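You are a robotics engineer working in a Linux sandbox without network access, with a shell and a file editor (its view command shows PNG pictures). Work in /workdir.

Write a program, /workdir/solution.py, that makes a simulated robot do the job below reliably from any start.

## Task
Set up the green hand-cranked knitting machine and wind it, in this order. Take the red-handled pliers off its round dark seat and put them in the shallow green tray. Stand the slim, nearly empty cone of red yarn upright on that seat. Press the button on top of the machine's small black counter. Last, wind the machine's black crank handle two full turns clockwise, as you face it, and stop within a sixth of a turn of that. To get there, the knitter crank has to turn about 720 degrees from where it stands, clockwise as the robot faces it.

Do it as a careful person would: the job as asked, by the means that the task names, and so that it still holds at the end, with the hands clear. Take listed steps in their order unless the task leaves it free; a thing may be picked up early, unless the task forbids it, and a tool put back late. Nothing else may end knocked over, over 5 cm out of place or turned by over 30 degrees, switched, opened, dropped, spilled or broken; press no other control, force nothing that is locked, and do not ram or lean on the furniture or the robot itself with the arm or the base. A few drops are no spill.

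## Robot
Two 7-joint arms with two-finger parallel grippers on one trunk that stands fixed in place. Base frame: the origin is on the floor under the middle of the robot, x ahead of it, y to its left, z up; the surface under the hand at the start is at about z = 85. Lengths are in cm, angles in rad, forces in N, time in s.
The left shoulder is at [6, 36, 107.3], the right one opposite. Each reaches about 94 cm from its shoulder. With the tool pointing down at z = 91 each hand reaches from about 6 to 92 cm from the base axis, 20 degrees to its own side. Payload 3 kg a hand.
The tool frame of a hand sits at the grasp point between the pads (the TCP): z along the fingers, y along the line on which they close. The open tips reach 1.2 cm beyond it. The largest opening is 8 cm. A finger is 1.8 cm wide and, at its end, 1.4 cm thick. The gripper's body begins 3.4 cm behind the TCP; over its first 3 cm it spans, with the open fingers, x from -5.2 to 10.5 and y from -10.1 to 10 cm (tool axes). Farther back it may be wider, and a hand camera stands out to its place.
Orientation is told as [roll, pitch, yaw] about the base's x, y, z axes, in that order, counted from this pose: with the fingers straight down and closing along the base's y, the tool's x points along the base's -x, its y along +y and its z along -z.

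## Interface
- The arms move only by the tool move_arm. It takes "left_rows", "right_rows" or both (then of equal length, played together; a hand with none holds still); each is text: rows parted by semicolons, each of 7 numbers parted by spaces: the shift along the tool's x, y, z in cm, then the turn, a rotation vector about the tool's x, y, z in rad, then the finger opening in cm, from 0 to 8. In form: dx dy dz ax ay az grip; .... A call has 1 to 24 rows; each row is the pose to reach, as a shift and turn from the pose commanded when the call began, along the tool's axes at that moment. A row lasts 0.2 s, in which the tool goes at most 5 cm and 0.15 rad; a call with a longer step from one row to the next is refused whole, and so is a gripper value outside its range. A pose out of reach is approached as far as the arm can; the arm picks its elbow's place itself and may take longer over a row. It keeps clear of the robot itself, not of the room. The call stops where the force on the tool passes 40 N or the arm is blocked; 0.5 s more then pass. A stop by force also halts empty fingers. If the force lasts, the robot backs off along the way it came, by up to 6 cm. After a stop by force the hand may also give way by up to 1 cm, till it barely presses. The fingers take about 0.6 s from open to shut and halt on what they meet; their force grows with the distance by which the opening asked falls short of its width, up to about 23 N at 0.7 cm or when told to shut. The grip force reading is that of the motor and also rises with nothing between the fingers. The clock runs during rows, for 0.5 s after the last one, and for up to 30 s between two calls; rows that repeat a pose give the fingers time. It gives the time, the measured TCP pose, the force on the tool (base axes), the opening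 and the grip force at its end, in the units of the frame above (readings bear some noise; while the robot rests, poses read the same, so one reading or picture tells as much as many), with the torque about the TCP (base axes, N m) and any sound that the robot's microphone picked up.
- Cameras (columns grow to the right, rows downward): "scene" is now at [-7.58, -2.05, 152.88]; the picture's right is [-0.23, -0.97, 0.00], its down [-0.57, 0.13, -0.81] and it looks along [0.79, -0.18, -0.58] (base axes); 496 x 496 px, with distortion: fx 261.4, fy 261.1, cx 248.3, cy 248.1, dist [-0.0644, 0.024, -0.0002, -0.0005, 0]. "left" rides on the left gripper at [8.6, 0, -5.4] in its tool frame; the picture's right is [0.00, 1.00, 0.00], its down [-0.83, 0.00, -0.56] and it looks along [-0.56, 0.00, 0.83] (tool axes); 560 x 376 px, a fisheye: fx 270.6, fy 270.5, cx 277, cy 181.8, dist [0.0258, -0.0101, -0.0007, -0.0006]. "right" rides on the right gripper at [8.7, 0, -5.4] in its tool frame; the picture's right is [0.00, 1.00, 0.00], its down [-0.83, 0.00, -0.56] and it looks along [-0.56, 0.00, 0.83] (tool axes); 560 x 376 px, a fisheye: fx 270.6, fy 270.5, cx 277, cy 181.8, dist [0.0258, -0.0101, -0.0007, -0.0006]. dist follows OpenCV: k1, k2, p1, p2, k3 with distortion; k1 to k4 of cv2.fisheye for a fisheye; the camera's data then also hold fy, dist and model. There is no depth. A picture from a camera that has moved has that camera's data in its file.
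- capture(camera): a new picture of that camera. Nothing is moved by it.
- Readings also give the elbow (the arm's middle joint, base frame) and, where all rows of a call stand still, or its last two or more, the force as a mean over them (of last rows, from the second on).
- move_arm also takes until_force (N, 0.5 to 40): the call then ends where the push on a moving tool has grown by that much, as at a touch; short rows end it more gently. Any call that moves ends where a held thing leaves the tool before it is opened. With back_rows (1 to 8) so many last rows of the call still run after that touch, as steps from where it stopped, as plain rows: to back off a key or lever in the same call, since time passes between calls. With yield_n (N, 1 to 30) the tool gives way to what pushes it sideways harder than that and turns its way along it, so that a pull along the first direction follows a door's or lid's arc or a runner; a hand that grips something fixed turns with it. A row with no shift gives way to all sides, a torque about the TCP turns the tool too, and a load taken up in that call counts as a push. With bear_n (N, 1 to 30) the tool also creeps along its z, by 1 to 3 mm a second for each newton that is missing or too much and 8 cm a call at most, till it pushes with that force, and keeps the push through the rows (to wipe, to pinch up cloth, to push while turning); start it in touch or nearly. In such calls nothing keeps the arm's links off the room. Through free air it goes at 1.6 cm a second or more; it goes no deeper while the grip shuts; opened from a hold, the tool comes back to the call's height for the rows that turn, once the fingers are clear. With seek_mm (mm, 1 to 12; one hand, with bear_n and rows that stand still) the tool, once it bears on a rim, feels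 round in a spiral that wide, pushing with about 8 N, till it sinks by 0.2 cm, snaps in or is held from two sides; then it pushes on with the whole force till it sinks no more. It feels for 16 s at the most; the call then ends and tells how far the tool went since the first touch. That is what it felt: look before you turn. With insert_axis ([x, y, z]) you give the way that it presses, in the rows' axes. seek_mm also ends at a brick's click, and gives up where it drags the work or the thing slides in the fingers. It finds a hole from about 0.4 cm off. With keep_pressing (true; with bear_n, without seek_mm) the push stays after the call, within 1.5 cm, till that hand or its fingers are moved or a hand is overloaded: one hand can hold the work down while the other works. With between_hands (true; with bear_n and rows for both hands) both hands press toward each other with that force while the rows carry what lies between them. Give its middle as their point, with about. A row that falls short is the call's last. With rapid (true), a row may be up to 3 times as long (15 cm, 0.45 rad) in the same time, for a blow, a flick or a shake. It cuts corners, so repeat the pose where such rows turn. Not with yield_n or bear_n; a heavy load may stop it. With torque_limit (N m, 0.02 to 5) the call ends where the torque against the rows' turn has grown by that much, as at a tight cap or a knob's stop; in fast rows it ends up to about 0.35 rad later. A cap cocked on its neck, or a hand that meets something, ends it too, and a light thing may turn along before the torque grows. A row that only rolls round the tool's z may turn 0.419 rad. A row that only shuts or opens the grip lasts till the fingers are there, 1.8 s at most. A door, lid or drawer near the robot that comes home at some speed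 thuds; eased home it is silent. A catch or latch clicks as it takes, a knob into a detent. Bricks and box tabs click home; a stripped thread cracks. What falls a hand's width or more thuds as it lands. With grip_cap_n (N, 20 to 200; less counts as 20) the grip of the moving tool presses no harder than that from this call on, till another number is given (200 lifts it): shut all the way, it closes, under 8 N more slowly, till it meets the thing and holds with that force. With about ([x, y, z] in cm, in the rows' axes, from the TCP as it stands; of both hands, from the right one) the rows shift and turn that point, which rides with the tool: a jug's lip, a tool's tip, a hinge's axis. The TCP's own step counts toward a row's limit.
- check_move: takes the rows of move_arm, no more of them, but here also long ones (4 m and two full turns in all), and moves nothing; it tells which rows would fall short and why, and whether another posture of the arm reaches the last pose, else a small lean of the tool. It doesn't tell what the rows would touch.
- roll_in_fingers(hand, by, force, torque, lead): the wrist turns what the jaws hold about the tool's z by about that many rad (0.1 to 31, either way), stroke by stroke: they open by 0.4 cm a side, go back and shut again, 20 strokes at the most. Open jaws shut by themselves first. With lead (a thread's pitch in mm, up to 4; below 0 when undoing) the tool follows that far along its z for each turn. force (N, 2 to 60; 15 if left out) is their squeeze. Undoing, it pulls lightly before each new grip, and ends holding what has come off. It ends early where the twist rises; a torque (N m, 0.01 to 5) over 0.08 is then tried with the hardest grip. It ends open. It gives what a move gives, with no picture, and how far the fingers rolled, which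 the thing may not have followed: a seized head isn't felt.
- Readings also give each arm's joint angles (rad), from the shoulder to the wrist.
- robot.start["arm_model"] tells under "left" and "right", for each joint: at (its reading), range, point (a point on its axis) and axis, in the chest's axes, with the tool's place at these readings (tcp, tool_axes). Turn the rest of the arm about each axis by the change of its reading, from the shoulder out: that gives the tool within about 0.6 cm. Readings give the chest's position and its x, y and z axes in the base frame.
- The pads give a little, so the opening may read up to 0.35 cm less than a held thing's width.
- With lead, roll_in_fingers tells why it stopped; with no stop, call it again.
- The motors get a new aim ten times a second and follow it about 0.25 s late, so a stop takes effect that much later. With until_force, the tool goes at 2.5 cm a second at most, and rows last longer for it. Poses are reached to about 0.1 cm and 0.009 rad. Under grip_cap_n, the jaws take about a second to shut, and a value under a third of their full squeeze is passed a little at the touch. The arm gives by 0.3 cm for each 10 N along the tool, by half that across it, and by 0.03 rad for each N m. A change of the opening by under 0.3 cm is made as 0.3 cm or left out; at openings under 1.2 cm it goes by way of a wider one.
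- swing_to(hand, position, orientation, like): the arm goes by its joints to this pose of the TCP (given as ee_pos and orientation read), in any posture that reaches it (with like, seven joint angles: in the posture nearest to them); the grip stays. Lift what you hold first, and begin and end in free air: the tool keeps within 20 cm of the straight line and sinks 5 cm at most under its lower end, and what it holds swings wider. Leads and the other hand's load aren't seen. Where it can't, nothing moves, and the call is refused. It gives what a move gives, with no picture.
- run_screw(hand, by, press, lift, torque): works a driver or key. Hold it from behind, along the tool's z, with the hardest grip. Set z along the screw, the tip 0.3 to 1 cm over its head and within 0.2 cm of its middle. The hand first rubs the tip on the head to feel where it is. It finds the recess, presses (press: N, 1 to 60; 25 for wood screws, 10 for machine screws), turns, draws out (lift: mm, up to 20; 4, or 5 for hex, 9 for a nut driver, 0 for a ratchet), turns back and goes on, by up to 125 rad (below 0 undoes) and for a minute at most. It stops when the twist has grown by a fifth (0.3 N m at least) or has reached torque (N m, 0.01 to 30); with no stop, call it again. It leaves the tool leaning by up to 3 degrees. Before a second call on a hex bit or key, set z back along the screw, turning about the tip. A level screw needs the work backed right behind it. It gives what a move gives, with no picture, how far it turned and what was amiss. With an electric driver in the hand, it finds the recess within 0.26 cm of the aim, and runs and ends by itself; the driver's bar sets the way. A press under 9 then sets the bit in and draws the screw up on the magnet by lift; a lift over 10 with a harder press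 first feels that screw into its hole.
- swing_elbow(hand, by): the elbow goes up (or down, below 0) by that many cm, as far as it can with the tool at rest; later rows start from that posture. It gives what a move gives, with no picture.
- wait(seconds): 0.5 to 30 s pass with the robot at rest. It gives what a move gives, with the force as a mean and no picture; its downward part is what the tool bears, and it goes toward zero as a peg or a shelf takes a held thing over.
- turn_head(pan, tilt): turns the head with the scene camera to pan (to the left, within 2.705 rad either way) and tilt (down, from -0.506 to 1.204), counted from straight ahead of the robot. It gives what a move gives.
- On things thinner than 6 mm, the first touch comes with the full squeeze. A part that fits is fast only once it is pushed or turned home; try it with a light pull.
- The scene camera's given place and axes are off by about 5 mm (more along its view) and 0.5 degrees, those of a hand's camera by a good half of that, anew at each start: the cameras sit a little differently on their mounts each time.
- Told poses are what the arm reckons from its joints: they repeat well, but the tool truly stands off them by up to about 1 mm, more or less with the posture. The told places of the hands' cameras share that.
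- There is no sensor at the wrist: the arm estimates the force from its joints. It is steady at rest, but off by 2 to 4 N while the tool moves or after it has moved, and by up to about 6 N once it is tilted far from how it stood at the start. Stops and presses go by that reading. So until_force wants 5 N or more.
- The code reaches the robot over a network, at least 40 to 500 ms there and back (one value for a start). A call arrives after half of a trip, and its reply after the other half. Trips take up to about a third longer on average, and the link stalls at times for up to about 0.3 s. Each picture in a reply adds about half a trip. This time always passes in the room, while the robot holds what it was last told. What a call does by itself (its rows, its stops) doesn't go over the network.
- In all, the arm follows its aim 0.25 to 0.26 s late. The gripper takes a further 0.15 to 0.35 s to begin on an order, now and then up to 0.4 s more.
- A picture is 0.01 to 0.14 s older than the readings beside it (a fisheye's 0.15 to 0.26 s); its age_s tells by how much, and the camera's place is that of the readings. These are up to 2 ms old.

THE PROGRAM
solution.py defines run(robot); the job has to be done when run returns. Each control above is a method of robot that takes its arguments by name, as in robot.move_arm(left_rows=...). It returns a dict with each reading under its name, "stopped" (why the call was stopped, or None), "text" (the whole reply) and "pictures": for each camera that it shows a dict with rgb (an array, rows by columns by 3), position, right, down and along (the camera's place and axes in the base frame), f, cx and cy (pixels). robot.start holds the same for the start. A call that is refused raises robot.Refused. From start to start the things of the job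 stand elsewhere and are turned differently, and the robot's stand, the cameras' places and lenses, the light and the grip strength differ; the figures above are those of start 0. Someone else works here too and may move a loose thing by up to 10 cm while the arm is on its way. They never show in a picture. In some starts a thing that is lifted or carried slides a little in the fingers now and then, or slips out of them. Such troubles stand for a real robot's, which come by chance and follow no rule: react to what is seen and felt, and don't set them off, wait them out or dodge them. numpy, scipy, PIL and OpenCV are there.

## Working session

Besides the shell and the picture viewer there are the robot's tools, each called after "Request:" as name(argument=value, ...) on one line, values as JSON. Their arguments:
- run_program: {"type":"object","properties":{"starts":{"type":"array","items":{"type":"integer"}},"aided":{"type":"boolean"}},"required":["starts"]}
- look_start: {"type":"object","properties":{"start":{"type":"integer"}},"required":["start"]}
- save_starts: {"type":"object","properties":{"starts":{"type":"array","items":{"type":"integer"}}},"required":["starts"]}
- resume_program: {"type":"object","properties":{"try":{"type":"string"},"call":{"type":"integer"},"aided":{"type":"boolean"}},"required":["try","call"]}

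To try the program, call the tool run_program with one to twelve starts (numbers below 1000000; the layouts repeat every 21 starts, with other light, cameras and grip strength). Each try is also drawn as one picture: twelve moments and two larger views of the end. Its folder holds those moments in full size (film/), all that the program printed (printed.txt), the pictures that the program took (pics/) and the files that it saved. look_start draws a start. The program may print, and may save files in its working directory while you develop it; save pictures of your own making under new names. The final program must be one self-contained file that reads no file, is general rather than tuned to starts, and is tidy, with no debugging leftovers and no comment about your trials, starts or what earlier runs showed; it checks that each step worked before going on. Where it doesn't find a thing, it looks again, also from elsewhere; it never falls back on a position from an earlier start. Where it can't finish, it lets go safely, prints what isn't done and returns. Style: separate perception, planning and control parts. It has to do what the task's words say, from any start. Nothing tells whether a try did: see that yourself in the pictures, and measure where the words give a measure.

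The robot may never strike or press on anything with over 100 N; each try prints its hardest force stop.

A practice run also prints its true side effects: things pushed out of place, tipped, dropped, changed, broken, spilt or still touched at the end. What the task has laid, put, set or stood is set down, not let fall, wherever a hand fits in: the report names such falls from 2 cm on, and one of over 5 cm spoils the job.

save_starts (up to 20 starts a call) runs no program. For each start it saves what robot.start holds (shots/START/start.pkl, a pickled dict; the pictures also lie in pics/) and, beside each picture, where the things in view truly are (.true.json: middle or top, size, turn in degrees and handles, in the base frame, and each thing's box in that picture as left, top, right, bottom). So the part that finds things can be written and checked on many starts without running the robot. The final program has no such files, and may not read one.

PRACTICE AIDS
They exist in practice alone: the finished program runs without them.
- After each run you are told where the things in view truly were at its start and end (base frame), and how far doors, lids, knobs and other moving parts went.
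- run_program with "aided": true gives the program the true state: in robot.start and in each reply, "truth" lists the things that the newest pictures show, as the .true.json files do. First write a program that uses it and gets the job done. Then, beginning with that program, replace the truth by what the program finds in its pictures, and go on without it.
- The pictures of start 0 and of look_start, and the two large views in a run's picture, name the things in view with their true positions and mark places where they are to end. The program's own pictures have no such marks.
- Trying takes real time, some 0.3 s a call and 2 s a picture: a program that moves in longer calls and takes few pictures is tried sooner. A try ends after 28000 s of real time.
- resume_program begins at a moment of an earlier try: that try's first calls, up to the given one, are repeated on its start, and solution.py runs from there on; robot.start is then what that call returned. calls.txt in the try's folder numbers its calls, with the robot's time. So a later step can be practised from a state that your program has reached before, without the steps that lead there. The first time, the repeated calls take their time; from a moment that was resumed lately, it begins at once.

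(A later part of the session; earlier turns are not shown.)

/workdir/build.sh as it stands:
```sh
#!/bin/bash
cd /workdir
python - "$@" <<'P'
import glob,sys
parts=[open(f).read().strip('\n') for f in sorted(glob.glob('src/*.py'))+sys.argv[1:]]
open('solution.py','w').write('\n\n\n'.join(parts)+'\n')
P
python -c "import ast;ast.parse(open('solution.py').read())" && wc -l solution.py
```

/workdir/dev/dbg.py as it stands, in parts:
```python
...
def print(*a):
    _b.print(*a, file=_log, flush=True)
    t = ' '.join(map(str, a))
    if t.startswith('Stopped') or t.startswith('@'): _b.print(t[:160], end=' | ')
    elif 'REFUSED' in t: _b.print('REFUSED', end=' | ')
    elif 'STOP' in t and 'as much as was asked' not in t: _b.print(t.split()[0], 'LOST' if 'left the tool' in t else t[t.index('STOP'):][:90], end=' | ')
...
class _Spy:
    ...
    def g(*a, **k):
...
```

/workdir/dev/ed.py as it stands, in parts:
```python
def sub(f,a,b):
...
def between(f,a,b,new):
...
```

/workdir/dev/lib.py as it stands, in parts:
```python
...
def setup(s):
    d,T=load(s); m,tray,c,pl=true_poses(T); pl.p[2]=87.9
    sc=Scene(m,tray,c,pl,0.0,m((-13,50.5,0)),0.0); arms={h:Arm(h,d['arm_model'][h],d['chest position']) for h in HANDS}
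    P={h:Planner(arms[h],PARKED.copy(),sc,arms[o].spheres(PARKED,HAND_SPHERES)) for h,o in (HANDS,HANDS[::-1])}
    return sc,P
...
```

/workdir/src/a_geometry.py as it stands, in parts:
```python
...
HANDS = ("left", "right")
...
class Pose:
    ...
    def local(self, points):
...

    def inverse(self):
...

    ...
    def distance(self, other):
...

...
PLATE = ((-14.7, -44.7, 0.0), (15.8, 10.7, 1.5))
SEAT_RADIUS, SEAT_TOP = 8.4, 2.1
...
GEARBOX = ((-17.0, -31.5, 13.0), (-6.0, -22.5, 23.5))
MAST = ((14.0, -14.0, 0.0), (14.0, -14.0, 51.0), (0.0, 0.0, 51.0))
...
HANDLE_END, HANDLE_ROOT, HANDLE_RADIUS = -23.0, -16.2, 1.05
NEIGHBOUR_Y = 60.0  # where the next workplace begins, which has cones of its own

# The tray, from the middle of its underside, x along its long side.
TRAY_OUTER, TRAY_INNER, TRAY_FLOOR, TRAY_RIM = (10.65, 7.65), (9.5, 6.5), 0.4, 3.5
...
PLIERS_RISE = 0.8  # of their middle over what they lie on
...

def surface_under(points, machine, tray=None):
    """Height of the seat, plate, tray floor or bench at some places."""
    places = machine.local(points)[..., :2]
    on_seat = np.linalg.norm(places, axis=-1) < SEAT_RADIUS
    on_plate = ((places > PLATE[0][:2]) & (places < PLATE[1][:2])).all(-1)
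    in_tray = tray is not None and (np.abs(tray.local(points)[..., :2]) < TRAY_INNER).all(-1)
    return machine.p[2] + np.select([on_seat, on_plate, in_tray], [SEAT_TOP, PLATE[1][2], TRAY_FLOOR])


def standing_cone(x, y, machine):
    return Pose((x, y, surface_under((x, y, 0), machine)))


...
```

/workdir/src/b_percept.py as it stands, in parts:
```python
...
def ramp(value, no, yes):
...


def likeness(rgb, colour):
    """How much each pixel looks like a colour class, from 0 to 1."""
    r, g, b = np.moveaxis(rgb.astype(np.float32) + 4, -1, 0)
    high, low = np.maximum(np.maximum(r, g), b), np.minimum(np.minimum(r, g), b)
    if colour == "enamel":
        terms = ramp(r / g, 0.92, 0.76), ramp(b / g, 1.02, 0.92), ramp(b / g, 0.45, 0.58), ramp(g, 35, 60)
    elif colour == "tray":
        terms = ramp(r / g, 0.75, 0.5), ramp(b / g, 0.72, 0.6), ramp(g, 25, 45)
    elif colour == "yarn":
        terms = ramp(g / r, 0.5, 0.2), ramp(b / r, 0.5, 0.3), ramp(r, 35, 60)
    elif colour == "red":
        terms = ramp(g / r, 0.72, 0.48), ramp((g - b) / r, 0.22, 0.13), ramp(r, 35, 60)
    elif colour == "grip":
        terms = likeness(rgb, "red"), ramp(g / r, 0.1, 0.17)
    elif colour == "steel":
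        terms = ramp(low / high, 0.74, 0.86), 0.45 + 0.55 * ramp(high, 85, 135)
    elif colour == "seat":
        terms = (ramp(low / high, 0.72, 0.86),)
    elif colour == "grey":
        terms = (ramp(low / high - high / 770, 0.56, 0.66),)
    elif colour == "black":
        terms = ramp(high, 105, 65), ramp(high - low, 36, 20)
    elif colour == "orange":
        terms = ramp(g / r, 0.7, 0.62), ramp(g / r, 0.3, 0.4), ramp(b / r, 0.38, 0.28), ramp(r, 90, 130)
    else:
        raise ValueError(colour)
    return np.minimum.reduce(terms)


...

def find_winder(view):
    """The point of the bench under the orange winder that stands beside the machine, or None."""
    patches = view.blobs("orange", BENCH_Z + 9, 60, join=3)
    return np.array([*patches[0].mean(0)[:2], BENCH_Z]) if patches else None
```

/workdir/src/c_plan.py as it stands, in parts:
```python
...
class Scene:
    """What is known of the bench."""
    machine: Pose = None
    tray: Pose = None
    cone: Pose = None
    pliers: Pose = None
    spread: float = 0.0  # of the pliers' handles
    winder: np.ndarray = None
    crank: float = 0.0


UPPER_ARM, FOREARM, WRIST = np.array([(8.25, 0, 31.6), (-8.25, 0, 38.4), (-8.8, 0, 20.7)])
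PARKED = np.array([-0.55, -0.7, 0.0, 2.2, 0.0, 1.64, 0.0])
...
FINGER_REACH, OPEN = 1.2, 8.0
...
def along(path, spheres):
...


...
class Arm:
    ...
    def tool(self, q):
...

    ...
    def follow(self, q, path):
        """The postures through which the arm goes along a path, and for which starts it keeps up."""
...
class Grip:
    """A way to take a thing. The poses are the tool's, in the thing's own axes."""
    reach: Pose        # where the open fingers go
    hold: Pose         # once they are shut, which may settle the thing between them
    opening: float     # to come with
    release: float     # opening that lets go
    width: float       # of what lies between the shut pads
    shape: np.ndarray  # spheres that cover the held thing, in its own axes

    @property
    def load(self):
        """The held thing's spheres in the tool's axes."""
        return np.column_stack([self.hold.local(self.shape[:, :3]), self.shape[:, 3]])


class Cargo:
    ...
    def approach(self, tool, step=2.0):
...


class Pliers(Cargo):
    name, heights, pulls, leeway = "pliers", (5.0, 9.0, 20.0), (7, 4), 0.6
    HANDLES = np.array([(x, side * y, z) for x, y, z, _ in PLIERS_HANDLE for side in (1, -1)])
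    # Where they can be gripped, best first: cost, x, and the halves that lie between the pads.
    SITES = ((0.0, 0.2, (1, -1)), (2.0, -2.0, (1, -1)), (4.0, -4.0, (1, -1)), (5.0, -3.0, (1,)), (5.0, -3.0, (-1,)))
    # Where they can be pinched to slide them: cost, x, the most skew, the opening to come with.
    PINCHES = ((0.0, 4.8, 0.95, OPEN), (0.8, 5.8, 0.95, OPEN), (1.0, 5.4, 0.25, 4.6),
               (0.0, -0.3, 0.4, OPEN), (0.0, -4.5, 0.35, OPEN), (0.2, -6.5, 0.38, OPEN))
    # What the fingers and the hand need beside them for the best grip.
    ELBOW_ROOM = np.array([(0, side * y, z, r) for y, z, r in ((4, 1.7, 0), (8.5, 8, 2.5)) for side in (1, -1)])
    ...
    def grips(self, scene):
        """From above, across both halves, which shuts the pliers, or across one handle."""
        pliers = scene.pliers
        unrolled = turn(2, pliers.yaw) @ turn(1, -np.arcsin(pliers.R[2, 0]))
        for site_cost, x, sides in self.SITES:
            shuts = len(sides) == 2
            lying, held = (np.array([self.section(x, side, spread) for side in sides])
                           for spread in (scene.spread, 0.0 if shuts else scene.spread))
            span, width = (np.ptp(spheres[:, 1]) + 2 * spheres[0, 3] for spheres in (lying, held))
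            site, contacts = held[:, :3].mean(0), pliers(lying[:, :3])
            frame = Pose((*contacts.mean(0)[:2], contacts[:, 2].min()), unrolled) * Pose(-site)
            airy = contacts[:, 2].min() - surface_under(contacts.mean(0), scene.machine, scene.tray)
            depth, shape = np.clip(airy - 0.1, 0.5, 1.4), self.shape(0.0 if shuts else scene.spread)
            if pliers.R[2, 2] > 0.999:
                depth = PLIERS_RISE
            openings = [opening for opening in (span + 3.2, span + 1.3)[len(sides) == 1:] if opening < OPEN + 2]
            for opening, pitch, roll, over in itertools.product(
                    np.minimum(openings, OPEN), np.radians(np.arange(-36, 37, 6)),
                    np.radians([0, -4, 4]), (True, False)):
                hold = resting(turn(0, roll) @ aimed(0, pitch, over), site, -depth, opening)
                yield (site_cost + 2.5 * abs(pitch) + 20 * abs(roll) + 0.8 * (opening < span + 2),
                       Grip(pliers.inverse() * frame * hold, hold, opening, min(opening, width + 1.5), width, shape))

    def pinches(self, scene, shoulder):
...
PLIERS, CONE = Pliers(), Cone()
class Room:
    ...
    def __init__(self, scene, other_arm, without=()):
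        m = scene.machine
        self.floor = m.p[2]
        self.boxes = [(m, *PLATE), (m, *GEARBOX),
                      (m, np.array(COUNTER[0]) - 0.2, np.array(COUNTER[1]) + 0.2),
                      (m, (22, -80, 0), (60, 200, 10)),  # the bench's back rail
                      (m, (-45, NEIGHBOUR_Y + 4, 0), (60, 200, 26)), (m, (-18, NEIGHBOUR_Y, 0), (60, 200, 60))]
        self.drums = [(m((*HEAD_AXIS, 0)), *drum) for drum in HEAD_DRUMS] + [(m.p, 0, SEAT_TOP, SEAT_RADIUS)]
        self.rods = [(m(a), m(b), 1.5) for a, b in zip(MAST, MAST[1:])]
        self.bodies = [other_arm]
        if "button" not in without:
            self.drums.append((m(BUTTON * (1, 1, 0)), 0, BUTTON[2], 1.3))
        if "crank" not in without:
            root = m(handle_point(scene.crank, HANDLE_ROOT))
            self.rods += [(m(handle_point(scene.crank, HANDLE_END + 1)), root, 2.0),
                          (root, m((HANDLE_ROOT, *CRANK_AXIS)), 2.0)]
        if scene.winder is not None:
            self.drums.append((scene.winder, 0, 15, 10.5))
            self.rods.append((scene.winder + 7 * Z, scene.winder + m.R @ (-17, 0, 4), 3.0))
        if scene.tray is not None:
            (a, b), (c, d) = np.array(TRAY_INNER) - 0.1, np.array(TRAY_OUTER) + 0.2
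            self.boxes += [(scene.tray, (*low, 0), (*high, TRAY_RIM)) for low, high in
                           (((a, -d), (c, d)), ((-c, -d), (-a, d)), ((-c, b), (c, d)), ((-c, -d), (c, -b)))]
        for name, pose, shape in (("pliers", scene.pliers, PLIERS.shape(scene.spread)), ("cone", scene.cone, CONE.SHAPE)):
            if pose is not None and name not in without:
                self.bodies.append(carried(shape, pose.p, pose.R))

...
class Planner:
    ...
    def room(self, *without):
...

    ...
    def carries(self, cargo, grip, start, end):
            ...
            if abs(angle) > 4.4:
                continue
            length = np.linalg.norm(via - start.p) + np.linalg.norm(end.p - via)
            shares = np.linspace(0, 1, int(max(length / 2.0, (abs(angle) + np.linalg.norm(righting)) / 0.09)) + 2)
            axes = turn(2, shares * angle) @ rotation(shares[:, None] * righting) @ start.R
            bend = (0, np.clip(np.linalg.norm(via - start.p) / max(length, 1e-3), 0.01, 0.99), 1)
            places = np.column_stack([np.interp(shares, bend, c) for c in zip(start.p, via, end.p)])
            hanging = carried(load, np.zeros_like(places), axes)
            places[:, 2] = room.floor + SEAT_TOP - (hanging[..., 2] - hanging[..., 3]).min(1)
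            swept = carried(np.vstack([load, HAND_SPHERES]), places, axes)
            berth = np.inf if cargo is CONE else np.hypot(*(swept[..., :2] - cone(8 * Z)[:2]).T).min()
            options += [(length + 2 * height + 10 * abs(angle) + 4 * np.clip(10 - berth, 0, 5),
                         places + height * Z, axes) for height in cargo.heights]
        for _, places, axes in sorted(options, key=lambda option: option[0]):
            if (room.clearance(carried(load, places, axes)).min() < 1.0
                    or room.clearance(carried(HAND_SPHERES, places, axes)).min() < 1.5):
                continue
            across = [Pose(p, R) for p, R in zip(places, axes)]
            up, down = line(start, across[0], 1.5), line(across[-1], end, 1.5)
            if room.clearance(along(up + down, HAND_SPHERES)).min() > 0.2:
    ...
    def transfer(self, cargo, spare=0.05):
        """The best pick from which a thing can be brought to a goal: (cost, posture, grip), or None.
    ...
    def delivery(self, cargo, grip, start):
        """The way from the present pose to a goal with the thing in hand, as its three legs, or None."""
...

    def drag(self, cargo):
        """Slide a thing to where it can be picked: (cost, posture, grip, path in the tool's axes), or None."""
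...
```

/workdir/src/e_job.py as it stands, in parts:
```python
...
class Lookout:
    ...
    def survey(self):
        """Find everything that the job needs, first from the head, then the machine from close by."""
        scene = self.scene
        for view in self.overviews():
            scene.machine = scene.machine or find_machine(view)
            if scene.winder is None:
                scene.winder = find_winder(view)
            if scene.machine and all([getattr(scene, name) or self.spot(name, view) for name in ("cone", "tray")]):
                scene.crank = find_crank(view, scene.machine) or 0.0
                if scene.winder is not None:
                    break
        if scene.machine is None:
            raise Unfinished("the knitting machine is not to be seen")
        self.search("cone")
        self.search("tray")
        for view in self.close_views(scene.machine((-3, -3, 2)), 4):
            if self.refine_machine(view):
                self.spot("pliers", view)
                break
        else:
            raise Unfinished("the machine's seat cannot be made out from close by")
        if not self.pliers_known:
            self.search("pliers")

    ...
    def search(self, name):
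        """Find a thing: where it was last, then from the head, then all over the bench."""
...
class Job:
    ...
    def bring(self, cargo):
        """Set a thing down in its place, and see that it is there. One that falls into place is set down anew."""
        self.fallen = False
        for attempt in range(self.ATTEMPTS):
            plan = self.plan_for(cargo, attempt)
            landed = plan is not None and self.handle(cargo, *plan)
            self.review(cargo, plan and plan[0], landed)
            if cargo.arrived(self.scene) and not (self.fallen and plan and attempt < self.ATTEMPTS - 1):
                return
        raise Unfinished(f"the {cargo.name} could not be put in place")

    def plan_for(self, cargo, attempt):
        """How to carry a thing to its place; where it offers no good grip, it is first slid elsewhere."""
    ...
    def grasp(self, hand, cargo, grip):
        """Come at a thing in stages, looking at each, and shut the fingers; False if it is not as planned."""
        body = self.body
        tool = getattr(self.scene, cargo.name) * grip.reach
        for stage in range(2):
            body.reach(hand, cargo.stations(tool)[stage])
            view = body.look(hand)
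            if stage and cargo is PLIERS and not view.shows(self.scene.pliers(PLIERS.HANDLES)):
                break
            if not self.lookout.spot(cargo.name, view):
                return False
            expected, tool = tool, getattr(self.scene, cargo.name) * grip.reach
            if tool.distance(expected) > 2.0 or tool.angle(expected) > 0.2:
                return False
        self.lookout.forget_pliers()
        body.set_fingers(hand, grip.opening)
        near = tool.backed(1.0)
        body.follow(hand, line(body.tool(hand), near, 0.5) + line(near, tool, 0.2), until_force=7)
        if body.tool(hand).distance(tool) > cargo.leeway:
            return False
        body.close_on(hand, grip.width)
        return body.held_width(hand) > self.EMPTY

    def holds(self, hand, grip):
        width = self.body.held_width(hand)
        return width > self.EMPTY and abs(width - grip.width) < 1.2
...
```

View /tmp/show.png

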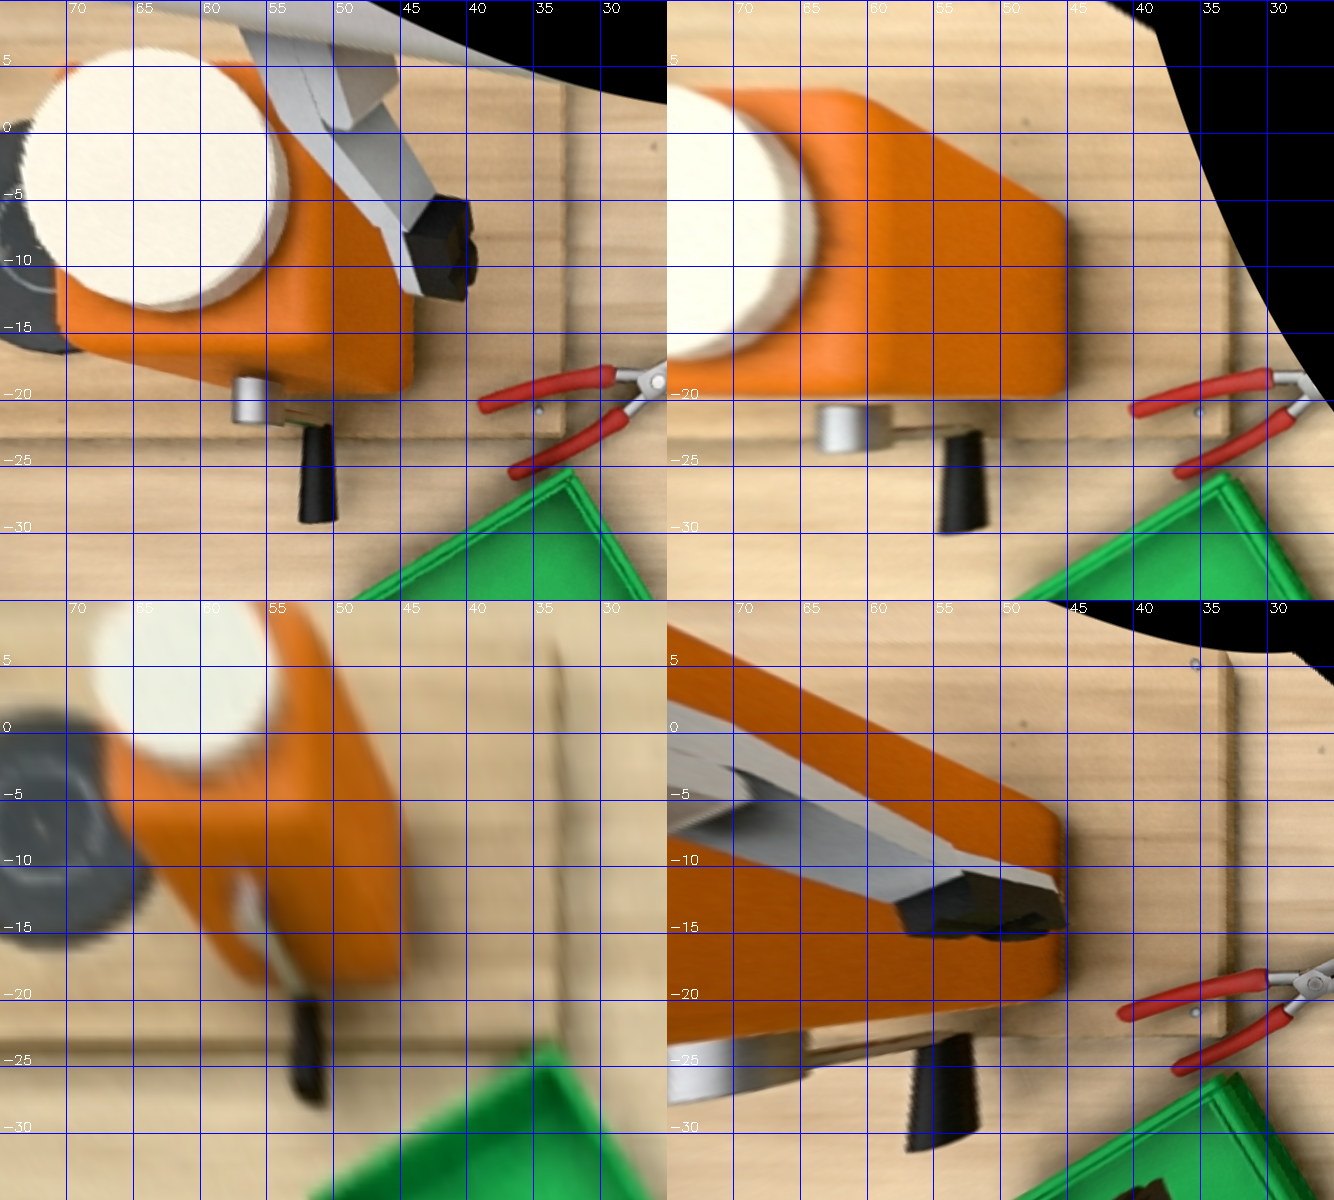

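```bash
cd /workdir; cat runs/019_start9/printed.txt | cut -c1-1500; echo; grep -E "^@|true pliers|true passed|carry |left the tool" runs/019_start9/log.txt | cut -c1-120; echo; cat runs/019_start5/printed.txt | cut -c1-900;  grep -E "^@|true pliers|true passed|carry |left the tool" runs/019_start5/log.txt | cut -c1-120
```

```text
#56 LOST | @drop 0 n66 at [-1. -3.  2.] tilt 24 spr 0.06 | rise right 8.739999999999995  | @ok -3/3 -2/8 [ 2.2 -0.5  1.2] t1 | #134 LOST | @drop 1 n146 at [ 2. -0.  1.] tilt 1 spr 0.00 | @ok 0/8 [ 0.2 -0.   1.2] t1 | @drop 2 n194 at [ -5. -15.   2.] tilt 12 spr 0.00 | @ok 0/8 [1.1 0.5 1.2] t1 | @drop 3 n242 at [-7. -9.  4.] tilt 24 spr 0.11 | @ok 0/8 [0.8 0.4 1.2] t1 | 

      true pliers [78.1, 5.1, 87.9] -109.0 1
      true passed sample tray [35.9, 31.2, 86.7] 49.0 0
      true pliers [36.7, 32.2, 92.8] 76.0 2
carry left pliers  -> True (0.6s)
      true pliers [36.6, 32.1, 86.2] 76.0 1
   #56 move_arm r n=7 t=93.1 p=[37.34, 25.8, 93.55] o=[-0.003, -0.093, 0.827] F=[0.3, -1.6, 1.8] gap=0.0/27.3 STOP stopp
      true pliers [37.7, 28.3, 86.6] 58.0 24
      true passed sample tray [35.8, 31.0, 86.7] 49.0 0
@drop 0 n66 at [-1. -3.  2.] tilt 24 spr 0.06
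      true pliers [37.5, 32.1, 91.9] 107.0 23
      true passed sample tray [39.7, 30.4, 86.7] 68.0 0
      true pliers [37.5, 32.1, 100.7] 107.0 23
      true pliers [40.6, 32.3, 91.9] 126.0 24
carry right pliers  -> True (0.3s)
      true pliers [39.9, 31.6, 89.1] 114.0 26
      true passed sample tray [39.9, 30.0, 86.7] 66.0 0
      true pliers [42.7, 32.5, 86.2] 98.0 1
      true passed sample tray [41.2, 30.7, 86.7] 67.0 0
@ok -3/3 -2/8 [ 2.2 -0.5  1.2] t1
   #134 move_arm r n=4 t=217.4 p=[41.81, 33.28, 93.58] o=[-0.002, -0.005, 1.703] F=[1.5, 1.8, 1.0] gap=3.78/0.1 STOP sto
      true pliers [42.6, 32.6, 86.2] 100.0 1
@drop 1 n146 at [ 2. -0.  1.] tilt 1 spr 0.00
      true pliers [41.7, 30.8, 92.8] 95.0 1
carry right pliers  -> True (0.2s)
      true pliers [41.7, 30.9, 86.2] 94.0 1
@ok 0/8 [ 0.2 -0.   1.2] t1
      true pliers [52.5, 21.2, 87.4] 124.0 12
      true passed sample tray [40.6, 31.4, 86.7] 68.0 0
@drop 2 n194 at [ -5. -15.   2.] tilt 12 spr 0.00
      true pliers [40.9, 32.8, 92.4] 95.0 3
carry left pliers  -> True (0.2s)
      true pliers [41.0, 32.8, 86.2] 95.0 1
      true passed sample tray [40.7, 31.5, 86.7] 68.0 0
@ok 0/8 [1.1 0.5 1.2] t1
      true pliers [46.4, 21.3, 88.5] 127.0 24
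      true passed sample tray [40.7, 31.6, 86.7] 68.0 0
@drop 3 n242 at [-7. -9.  4.] tilt 24 spr 0.11
      true pliers [41.0, 32.7, 92.4] 93.0 21
      true passed sample tray [40.5, 31.8, 86.7] 70.0 0
carry left pliers  -> True (0.1s)
      true pliers [40.7, 32.6, 86.2] 93.0 1
      true passed sample tray [40.5, 31.7, 86.7] 70.0 0
@ok 0/8 [0.8 0.4 1.2] t1

#30 LOST | carry right pliers  -> False | #44 LOST | carry right pliers  -> False | grasp left pliers  -> False | grasp left pliers  -> False | grasp left pliers  -> False | grasp left pliers  -> False | #129 LOST | carry left pliers  -> False | grasp left pliers  -> False | grasp left pliers  -> False | grasp left pliers  -> False | grasp left pliers  -> False | grasp left pliers  -> False | Traceback (most recent call last):
  File "<frozen runpy>", line 203, in _run_module_as_main
  File "<frozen runpy>", line 88, in _run_code
  File "solution.py", line 2078, in run
    job.prepare(); job.bring(PLIERS)
                   ~~~~~~~~~^^^^^^^^
  File "solution.py", line 1752, in bring
    raise Unfinished(f"the {cargo.name} could not be put in place")
<run_path>.Unfinished: the pliers could not be put in place
      true pliers [81.7, -5.3, 87.9] -127.0 1
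      true passed sample tray [43.6, 32.7, 86.7] 122.0 0
   #30 move_arm r n=7 t=61.5 p=[82.26, -5.85, 94.39] o=[-0.073, -0.209, 0.939] F=[1.2, -0.1, -2.5] gap=3.88/0.1 STOP sto
carry right pliers  -> False (0.1s)
      true pliers [81.8, -5.4, 87.9] -127.0 1
   #44 move_arm r n=24 t=92.1 p=[54.98, 24.73, 98.2] o=[-0.077, -0.21, 2.224] F=[2.8, 1.7, -1.6] gap=0.0/9.3 STOP stoppe
carry right pliers  -> False (0.1s)
      true pliers [61.6, 25.8, 87.0] -72.0 157
   #129 move_arm l n=16 t=262.8 p=[60.34, 24.37, 86.57] o=[-0.01, 0.199, -1.187] F=[-3.7, -4.5, 1.0] gap=2.21/27.6 STOP 
carry left pliers  -> False (0.1s)
      true pliers [62.5, 26.6, 87.0] -39.0 150
      true passed sample tray [43.8, 32.5, 86.7] 121.0 0
```

```bash
cd /workdir; for r in 018_start12 019_start11 019_start14 019_start45; do echo $r; grep -E "^@" runs/$r/log.txt | cut -c1-70; done; echo; echo hanging; for r in runs/*/log.txt; do grep -E "true pliers" $r | awk -v r=$r '{gsub(/[\[\],]/,""); if ($5>90.5) printf "%s/%s ", $5,$7}'; done
```

```text
018_start12
@s5.9 short0.1 w2.4 now[ 7.  -0.1] d5
@s5.5 short0.1 w2.5 now[6.6 0.1] d-2
@s5.1 short0.0 w2.6 now[5.9 0. ] d12
@s4.7 short0.1 w2.7 now[ 4.7 -0. ] d-13
@s5.3 short0.1 w2.8 now[5.9 0. ] d18
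@s4.3 short0.1 w2.4 now[4.8 0.1] d3
@s6.2 short0.1 w2.5 now[7.5 0. ] d9
019_start11
@drop 0 n60 at [19.  1.  1.] tilt 1 spr 0.00
@ok 0/8 [ 0.6 -0.   1.2] t1
@drop 1 n103 at [9. 1. 4.] tilt 20 spr 0.03
@ok -4/7 [-0.1 -0.1  1.2] t1
@drop 2 n146 at [11.  1.  4.] tilt 2 spr 0.03
@ok 0/8 [0.4 0.2 1.2] t1
@drop 3 n187 at [12.  1.  4.] tilt 24 spr 0.05
@ok -4/8 [-0.5 -1.   1.2] t1
019_start14
@drop 0 n65 at [-13.  -5.   3.] tilt 18 spr 0.00
@ok -2/8 [ 0.3 -1.3  1.2] t1
@drop 1 n109 at [-10.  -2.   4.] tilt 2 spr 0.02
@ok 0/8 [ 0.1 -1.5  1.2] t1
@drop 2 n152 at [-2. 12.  1.] tilt 1 spr 0.01
@ok -2/7 -3/3 [ 0.5 -1.3  1.2] t1
@drop 3 n215 at [-11.   4.   4.] tilt 27 spr 0.04
@ok -2/8 -2/8 0/8 0/8 [-0.8  0.1  1.2] t1
019_start45
@drop 0 n96 at [  6. -13.   3.] tilt 172 spr 0.02
@ok 0/8 0/8 [-0.3 -1.5  1.2] t179
@drop 1 n154 at [ 5. -8.  5.] tilt 155 spr 0.01
@ok 0/8 [ 0.1 -1.1  1.2] t179
@drop 2 n194 at [ 8. -5.  4.] tilt 179 spr 0.02
@ok 1/8 [ 1.  -1.   1.2] t179
@drop 3 n240 at [ -4. -20.   1.] tilt 1 spr 0.00
@ok 0/8 0/8 [-0.7 -0.3  1.2] t1

hanging
92.8/5 93.0/5 92.8/1 93.0/1 92.8/1 93.1/3 92.8/1 92.7/1 92.7/1 93.1/1 92.2/53 96.1/56 104.0/57 104.0/58 104.0/58 98.4/33 106.4/33 98.4/34 106.4/34 106.3/34 98.3/34 93.0/1 94.7/15 93.1/1 92.7/2 94.2/3 92.9/1 92.9/1 108.6/15 93.5/1 107.9/178 93.0/1 92.8/1 93.0/1 92.8/1 101.3/1 92.9/1 93.8/8 97.0/1 92.9/2 92.9/1 93.0/1 97.0/176 92.9/1 92.8/179 93.0/1 92.8/1 93.0/1 93.0/1 93.0/1 92.9/4 92.9/1 96.9/1 92.8/1 92.9/4 107.8/14 101.9/17 93.4/17 92.9/1 93.0/1 93.0/2 93.0/1 93.1/1 93.0/1 93.0/1 92.9/3 93.0/3 92.9/1 93.1/1 93.0/1 92.9/1 93.0/1 92.7/5 93.0/1 93.4/9 93.1/1 93.0/1 93.8/7 93.5/2 94.0/12 92.9/1 93.5/7 94.2/4 93.0/1 93.3/1 97.2/168 92.8/179 92.3/175 93.6/175 92.9/1 92.8/2 91.9/23 100.7/23 91.9/24 92.8/1 92.4/3 92.4/21 
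```

```bash
cd /workdir; for r in runs/0{08,09,10,11}*; do [ -f $r/log.txt ] && echo "$(basename $r): $(grep -E "left the tool" $r/log.txt | sed -E 's/.*(#[0-9]+) move_arm (.) n=([0-9]+) t=([0-9.]+) p=(\[[^]]*\]).*gap=([^ ]*) .*row ([0-9]+).*/\1 \5 gap \6;/' | tr '\n' ' ')"; done
```

```text
009_start16: 
009_start18: 
009_start19: 
009_start21: 
009_start23: 
009_start26: #27 [58.44, 18.44, 97.79] gap 2.9/0.0; 
009_start27: 
009_start29: 
009_start3: #35 [78.96, 43.19, 93.67] gap 0.0/22.2; 
009_start30: 
009_start31: #20 [81.06, 5.19, 94.02] gap 1.12/0.2; 
009_start32: #21 [56.19, 49.35, 94.33] gap 1.94/0.1; 
010_start11: #152 [49.55, 44.57, 110.06] gap 0.0/16.8; 
010_start14: #24 [80.52, 1.81, 89.36] gap 1.58/29.2; #117 [58.03, 27.09, 93.04] gap 0.0/15.3; #152 [41.89, 22.69, 93.43] gap 3.93/0.1; 
010_start17: #172 [47.19, 24.31, 87.69] gap 3.2/0.0; 
010_start2: 
010_start5: #72 [45.44, 32.68, 93.66] gap 3.77/0.1; #90 [45.43, 32.62, 90.03] gap 1.77/0.1; #107 [45.67, 33.19, 90.15] gap 3.71/0.0; 
010_start9: #72 [40.96, 15.21, 93.45] gap 0.0/24.3; 
011_start22: 
011_start24: 
011_start35: 
011_start37: 
011_start39: #41 [82.26, 3.21, 93.62] gap 0.74/0.0; #53 [82.15, 3.01, 93.82] gap 3.89/0.1; #65 [82.4, 3.08, 93.9] gap 3.92/0.0; #107 [80.97, 0.17, 101.48] gap 0.0/30.3; 
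011_start41: 
```

```bash
cd /workdir; python - <<'P'
import glob,re
for f in sorted(glob.glob('runs/*/log.txt')):
    n=0; last=None; out=[]; prev=None
    for l in open(f):
        if l.startswith('best_plan') and 'grip' in l: last=re.search(r"grip \[(.*?)\] op (\S+) w ([\d.]+)",l); 
        if l.startswith('grasp') and 'pliers' in l and 'True' in l: n+=1; first=True
        m=re.match(r'\s+true pliers \[(.*?)\] (\S+) (\S+)',l)
        if m:
            z=float(m[1].split(',')[2]); t=float(m[3]); t=min(t,180-t)
            if z>90.5 and n and first:
                first=False
                if t>2: out.append(f"n{n} x{float(last[1].split()[0]):.1f} w{last[3]} from{prev} z{z} t{t:.0f}" if last else f'n{n} z{z} t{t}')
            elif z<=90.5: prev=int(t)
    if out: print(f.split('/')[1], ' | '.join(out))
P
```

```text
009_start16 n2 z92.8 t5.0
009_start18 n2 z93.0 t5.0
009_start26 n2 z93.1 t3.0
010_start11 n3 x6.5 w2.4 from1 z92.2 t53
010_start14 n4 x-2.0 w5.2 from22 z94.7 t15 | n11 x4.9 w2.4 from1 z94.2 t3
010_start17 n5 x-4.4 w5.5 from15 z108.6 t15
010_start2 n9 x5.3 w2.4 from15 z93.8 t8
010_start5 n13 x0.1 w4.9 from1 z97.0 t4
011_start41 n2 x0.1 w4.9 from4 z92.9 t4
012_start48 n1 x0.3 w4.9 from1 z92.9 t4
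013_start48 n3 x-3.0 w1.4 from17 z107.8 t14
015_start48 n2 x0.3 w4.9 from1 z92.9 t3
015_start51 n2 x0.1 w4.9 from1 z93.0 t3
017_start45 n3 x0.6 w4.9 from1 z92.7 t5
017_start66 n3 x0.3 w4.9 from9 z93.4 t9
019_start11 n5 x-3.8 w5.4 from20 z93.8 t7 | n9 x-4.0 w5.4 from24 z94.0 t12
019_start14 n3 x-2.1 w5.2 from18 z93.5 t7 | n5 x0.2 w4.9 from2 z94.2 t4
019_start45 n4 x0.3 w4.9 from12 z97.2 t12 | n9 x0.2 w4.9 from25 z92.3 t5 | n11 x0.6 w4.9 from1 z93.6 t5
019_start9 n3 x-2.9 w1.4 from24 z91.9 t23 | n8 x0.2 w4.9 from12 z92.4 t3 | n10 x0.2 w4.9 from24 z92.4 t21
```

```bash
cd /workdir; cp -r src old/src_019; cat dev/ed.py; python - <<'P'
exec(open('dev/ed.py').read())
sub(A,'''NEIGHBOUR_Y = 60.0  # where the next workplace begins, which has cones of its own
''','''
# What is built in beside it, in the same axes: the yarn winder on its board, and the next workplace.
BOARD = ((-22.7, 33.0, 0.0), (7.0, 80.0, 1.8))
WINDER = ((-20.3, 43.7, 0.0), (-5.7, 57.3, 15.5))
WINDER_CRANK = ((-21.0, 50.5, 8.0), (-28.0, 50.5, 5.0))
NEIGHBOUR_Y = 60.0
''')
between(A,'def surface_under','def standing_cone','''def surface_under(points, machine, tray=None):
    """Height of the seat, plate, board, tray floor or bench at some places."""
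    places = machine.local(points)[..., :2]
    on_seat = np.linalg.norm(places, axis=-1) < SEAT_RADIUS
    on_plate, on_board = (((places > low[:2]) & (places < high[:2])).all(-1) for low, high in (PLATE, BOARD))
    in_tray = tray is not None and (np.abs(tray.local(points)[..., :2]) < TRAY_INNER).all(-1)
    return machine.p[2] + np.select([on_seat, on_plate, on_board, in_tray],
                                    [SEAT_TOP, PLATE[1][2], BOARD[1][2], TRAY_FLOOR])


''')
sub(B,'''    elif colour == "orange":
        terms = ramp(g / r, 0.7, 0.62), ramp(g / r, 0.3, 0.4), ramp(b / r, 0.38, 0.28), ramp(r, 90, 130)
''','')
s=open(B).read(); s=s[:s.index('\n\ndef find_winder')]; open(B,'w').write(s)
sub(C,'''    winder: np.ndarray = None
    crank: float = 0.0
''','''    crank: float = 0.0
    snags: tuple = ()    # spheres where the fingers have met something unforeseen
''')
sub(C,'''        if scene.winder is not None:
            self.drums.append((scene.winder, 0, 15, 10.5))
            self.rods.append((scene.winder + 7 * Z, scene.winder + m.R @ (-17, 0, 4), 3.0))
''','')
sub(C,"[(m, *PLATE), (m, *GEARBOX),","[(m, *PLATE), (m, *GEARBOX), (m, *BOARD), (m, *WINDER),")
sub(C,'''zip(MAST, MAST[1:])]
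        self.bodies = [other_arm]
''','''zip(MAST, MAST[1:])] + [(*m(WINDER_CRANK), 2.8)]
        self.bodies = [other_arm, *scene.snags]
''')
sub(C,'''    shape: np.ndarray  # spheres that cover the held thing, in its own axes
''','''    shape: np.ndarray  # spheres that cover the held thing, in its own axes
    sag: float = 0.0   # by which it may hang lower than that
''')
sub(C,'"pliers", (5.0, 9.0, 20.0), (7, 4), 0.6','"pliers", (3.0, 5.0, 9.0, 18.0), (7, 4), 0.6')
sub(C,'''            if pliers.R[2, 2] > 0.999:
                depth = PLIERS_RISE
''','''            if level:
                depth = PLIERS_RISE
            sag = 0.0 if level and abs(x) < 1 else 2.0
''')
sub(C,'''        pliers = scene.pliers
        unrolled''','''        pliers, level = scene.pliers, scene.pliers.R[2, 2] > 0.999
        unrolled''')
sub(C,'''                       Grip(pliers.inverse() * frame * hold, hold, opening, min(opening, width + 1.5), width, shape))''',
'''                       Grip(pliers.inverse() * frame * hold, hold, opening, min(opening, width + 1.5),
                            width, shape, sag))''')
sub(C,"places[:, 2] = room.floor + SEAT_TOP - (hanging","places[:, 2] = room.floor + SEAT_TOP + grip.sag - (hanging")
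sub(C,"length + 2 * height + 10","length + 6 * height + 10")
sub(E,'''            if scene.winder is None:
                scene.winder = find_winder(view)
''','')
sub(E,'''                if scene.winder is not None:
                    break
''','''                break
''')
sub(E,'''        if body.tool(hand).distance(tool) > cargo.leeway:
            return False
        body.close_on''','''        if body.tool(hand).distance(tool) > cargo.leeway:
            if cargo is PLIERS:
                tips = np.array([(0, side * (grip.opening / 2 + 0.7), FINGER_REACH + 0.4, 0.4) for side in (1, -1)])
                self.scene.snags += (along([body.tool(hand)], tips)[0],)
            return False
        self.scene.snags = ()
        body.close_on''')
sub(E,'''            plan = self.plan_for(cargo, attempt)
''','''            plan = self.plan_for(cargo, attempt)
            if plan is None:
                self.scene.snags = ()
''')
P
sed -i 's/sc=Scene(m,tray,c,pl,0.0,m((-13,50.5,0)),0.0)/sc=Scene(m,tray,c,pl,0.0,0.0)/' dev/lib.py; grep -n "winder" dev/*.py src/*.py; cat dev/pl4.py
```

```text
def sub(f,a,b):
    s=open(f).read(); assert s.count(a)==1,(f,s.count(a),a); open(f,'w').write(s.replace(a,b))
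def between(f,a,b,new):
    s=open(f).read(); i=s.index(a); j=s.index(b,i) if b else len(s); open(f,'w').write(s[:i]+new+s[j:])
A,B,C,D,E=['/workdir/src/'+n+'.py' for n in ('a_geometry','b_percept','c_plan','d_control','e_job')]
dev/ev2.py:5:        w=find_winder(v); o+=f'{k} {None if w is None else m.local(w)[:2]} '
dev/tab2.py:9:    print(s,'seat',g('knitter supply seat','top',True)[:2],g('knitter supply seat','yaw',True),'pl',g('pliers','centre')[:2],g('pliers','yaw'),'tray',(g('passed sample tray','centre') or g('passed sample tray','top',True) or [0])[:2],g('passed sample tray','yaw'),'cone',(g('nearly empty cone','centre') or [0])[:2],'wax',(g('wax ring','centre')or[0])[:2],'crank',g('knitter crank','handles'),g('knitter crank','now'), 'L',d['left_ee_pos'],'R',d['right_ee_pos'], set(k[0] for k in T)-{'pliers','passed sample tray','nearly empty cone','knitter supply seat','knitter zero button','knitter crank','wax ring','knitter cam ring','hand winder platter','hand winder crank'})
src/a_geometry.py:138:# What is built in beside it, in the same axes: the yarn winder on its board, and the next workplace.
exec(open('dev/lib.py').read())
for s in map(int,sys.argv[1:]):
    sc,P=setup(s); o=f'{s}:'
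    for k in range(4):
        t0=time.time(); tr=[(r[0],h,r) for h in HANDS if (r:=P[h].transfer(PLIERS))]
        tr=min(tr,key=lambda x:x[0]) if tr else None
        if tr and (k or np.hypot(*tr[2][2].hold.p[:2])<1.5): o+=f' PICK {tr[1][0]} {tr[0]:.1f} x{tr[2][2].hold.p[0]:.1f} {desc(sc.pliers*tr[2][2].reach)}'; break
        dr=[(r[0],h,r) for h in HANDS if (r:=P[h].drag(PLIERS))]
        if not dr: o+=' NONE'; break
        c,h,(_,q,g,sl)=min(dr,key=lambda x:x[0]); new=sc.pliers*g.reach*sl[-1]*g.hold.inverse()
        o+=f' drag {h[0]} {c:.1f} x{g.reach.p[0]:.1f} op{g.opening} {desc(sc.pliers*g.reach)} by {(new.p-sc.pliers.p)[:2].round(0)} turn {np.degrees(wrap(new.yaw-sc.pliers.yaw)):.0f} ({time.time()-t0:.0f}s);'
        new.p[2]=surface_under(new(X),sc.machine)+.8; sc.pliers=new
    print(o,flush=True)
```

```bash
cd /workdir; cat > dev/pl7.py <<'P'
exec(open('dev/lib.py').read())
for s in map(int,sys.argv[1:]):
    sc,P=setup(s); o=f'{s}:'
    for cargo in (PLIERS,CONE):
      for k in range(4):
        t0=time.time(); tr=[(r[0],h,r) for h in HANDS if (r:=P[h].transfer(cargo))]
        tr=min(tr,key=lambda x:x[0]) if tr else None
        if tr and (k or cargo is CONE or np.hypot(*tr[2][2].hold.p[:2])<1.5):
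            h=tr[1]; _,q,g=tr[2]; tool=getattr(sc,cargo.name)*g.reach; p=P[h]
            p.posture=p.arm.follow(q[None],cargo.approach(tool))[0][-1][0]
            legs=p.delivery(cargo,g,tool); p.posture=PARKED.copy()
            o+=f' {cargo.name} {h[0]} x{g.hold.p[0]:.1f}'
            if legs is None: o+=' HOIST'
            else:
                low=along(legs[1][-1:],g.load)[0]; o+=f' h{(low[:,2]-low[:,3]).min()-85:.1f} n{len(legs[1])} ({time.time()-t0:.0f}s) |'
                setattr(sc,cargo.name,legs[2][-1]*g.hold.inverse())
            break
        dr=[(r[0],h,r) for h in HANDS if (r:=P[h].drag(cargo))]
        if not dr: o+=' NONE'; break
        c,h,(_,q,g,sl)=min(dr,key=lambda x:x[0]); new=getattr(sc,cargo.name)*g.reach*sl[-1]*g.hold.inverse()
        o+=f' drag {h[0]};'
        if cargo is PLIERS: new.p[2]=surface_under(new(X),sc.machine)+.8
        setattr(sc,cargo.name,new)
    print(o,flush=True)
P
export OMP_NUM_THREADS=1; (python dev/pl7.py 0 1 2 3 4 5 6 7 8 9 10 > /tmp/a & python dev/pl7.py 11 12 13 14 15 16 17 18 19 20 > /tmp/b; wait); cat /tmp/a /tmp/b
```

```text
0: pliers l x-0.1 h5.1 n15 (1s) | cone r x0.0 h6.1 n31 (2s) |
1: drag l; pliers l x0.5 h5.1 n15 (1s) | cone l x0.0 h4.1 n19 (2s) |
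2: pliers l x0.3 h5.1 n28 (1s) | cone l x0.0 h4.1 n13 (1s) |
3: drag l; pliers l x0.5 h5.1 n16 (1s) | cone l x0.0 h4.1 n21 (1s) |
4: pliers r x0.2 h5.1 n22 (1s) | cone r x0.0 h4.1 n30 (5s) |
5: pliers r x0.3 h5.1 n28 (1s) | cone l x0.0 h4.1 n11 (1s) |
6: pliers l x0.3 h5.1 n20 (2s) | cone l x0.0 h4.1 n11 (1s) |
7: pliers r x0.2 h5.1 n21 (1s) | cone r x0.0 h4.1 n16 (1s) |
8: pliers r x0.2 h5.1 n21 (1s) | cone r x0.0 h4.1 n17 (1s) |
9: pliers l x0.2 h5.1 n25 (2s) | cone l x0.0 h4.1 n19 (3s) |
10: pliers l x0.5 h5.1 n22 (1s) | cone l x0.0 h4.1 n19 (1s) |
11: pliers l x0.3 h5.1 n28 (1s) | cone l x0.0 h4.1 n14 (1s) |
12: pliers l x0.3 h5.1 n30 (1s) | cone l x0.0 h4.1 n13 (1s) |
13: pliers l x0.1 h5.1 n22 (1s) | cone l x0.0 h4.1 n21 (1s) |
14: pliers r x0.1 h5.1 n22 (2s) | cone l x0.0 h4.1 n14 (1s) |
15: pliers l x0.5 h5.1 n24 (1s) | cone l x0.0 h4.1 n23 (1s) |
16: drag l; pliers l x0.5 h5.1 n27 (1s) | cone l x0.0 h4.1 n16 (1s) |
17: pliers l x0.3 h5.1 n25 (1s) | cone l x0.0 h4.1 n21 (1s) |
18: drag l; pliers l x-0.2 h5.1 n23 (1s) | cone l x0.0 h4.1 n13 (1s) |
19: pliers r x0.3 h5.1 n27 (1s) | cone r x0.0 h4.1 n27 (2s) |
20: drag l; pliers l x0.1 h5.1 n12 (1s) | cone l x0.0 h4.1 n20 (1s) |
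```

```bash
cd /workdir; ./build.sh dev/dbg.py; rm -rf runs/01[4-8]*/pics; df -h /workdir | tail -1
```

```text
2068 solution.py
/dev/vda        252G  1.7G   80G   3% /
```

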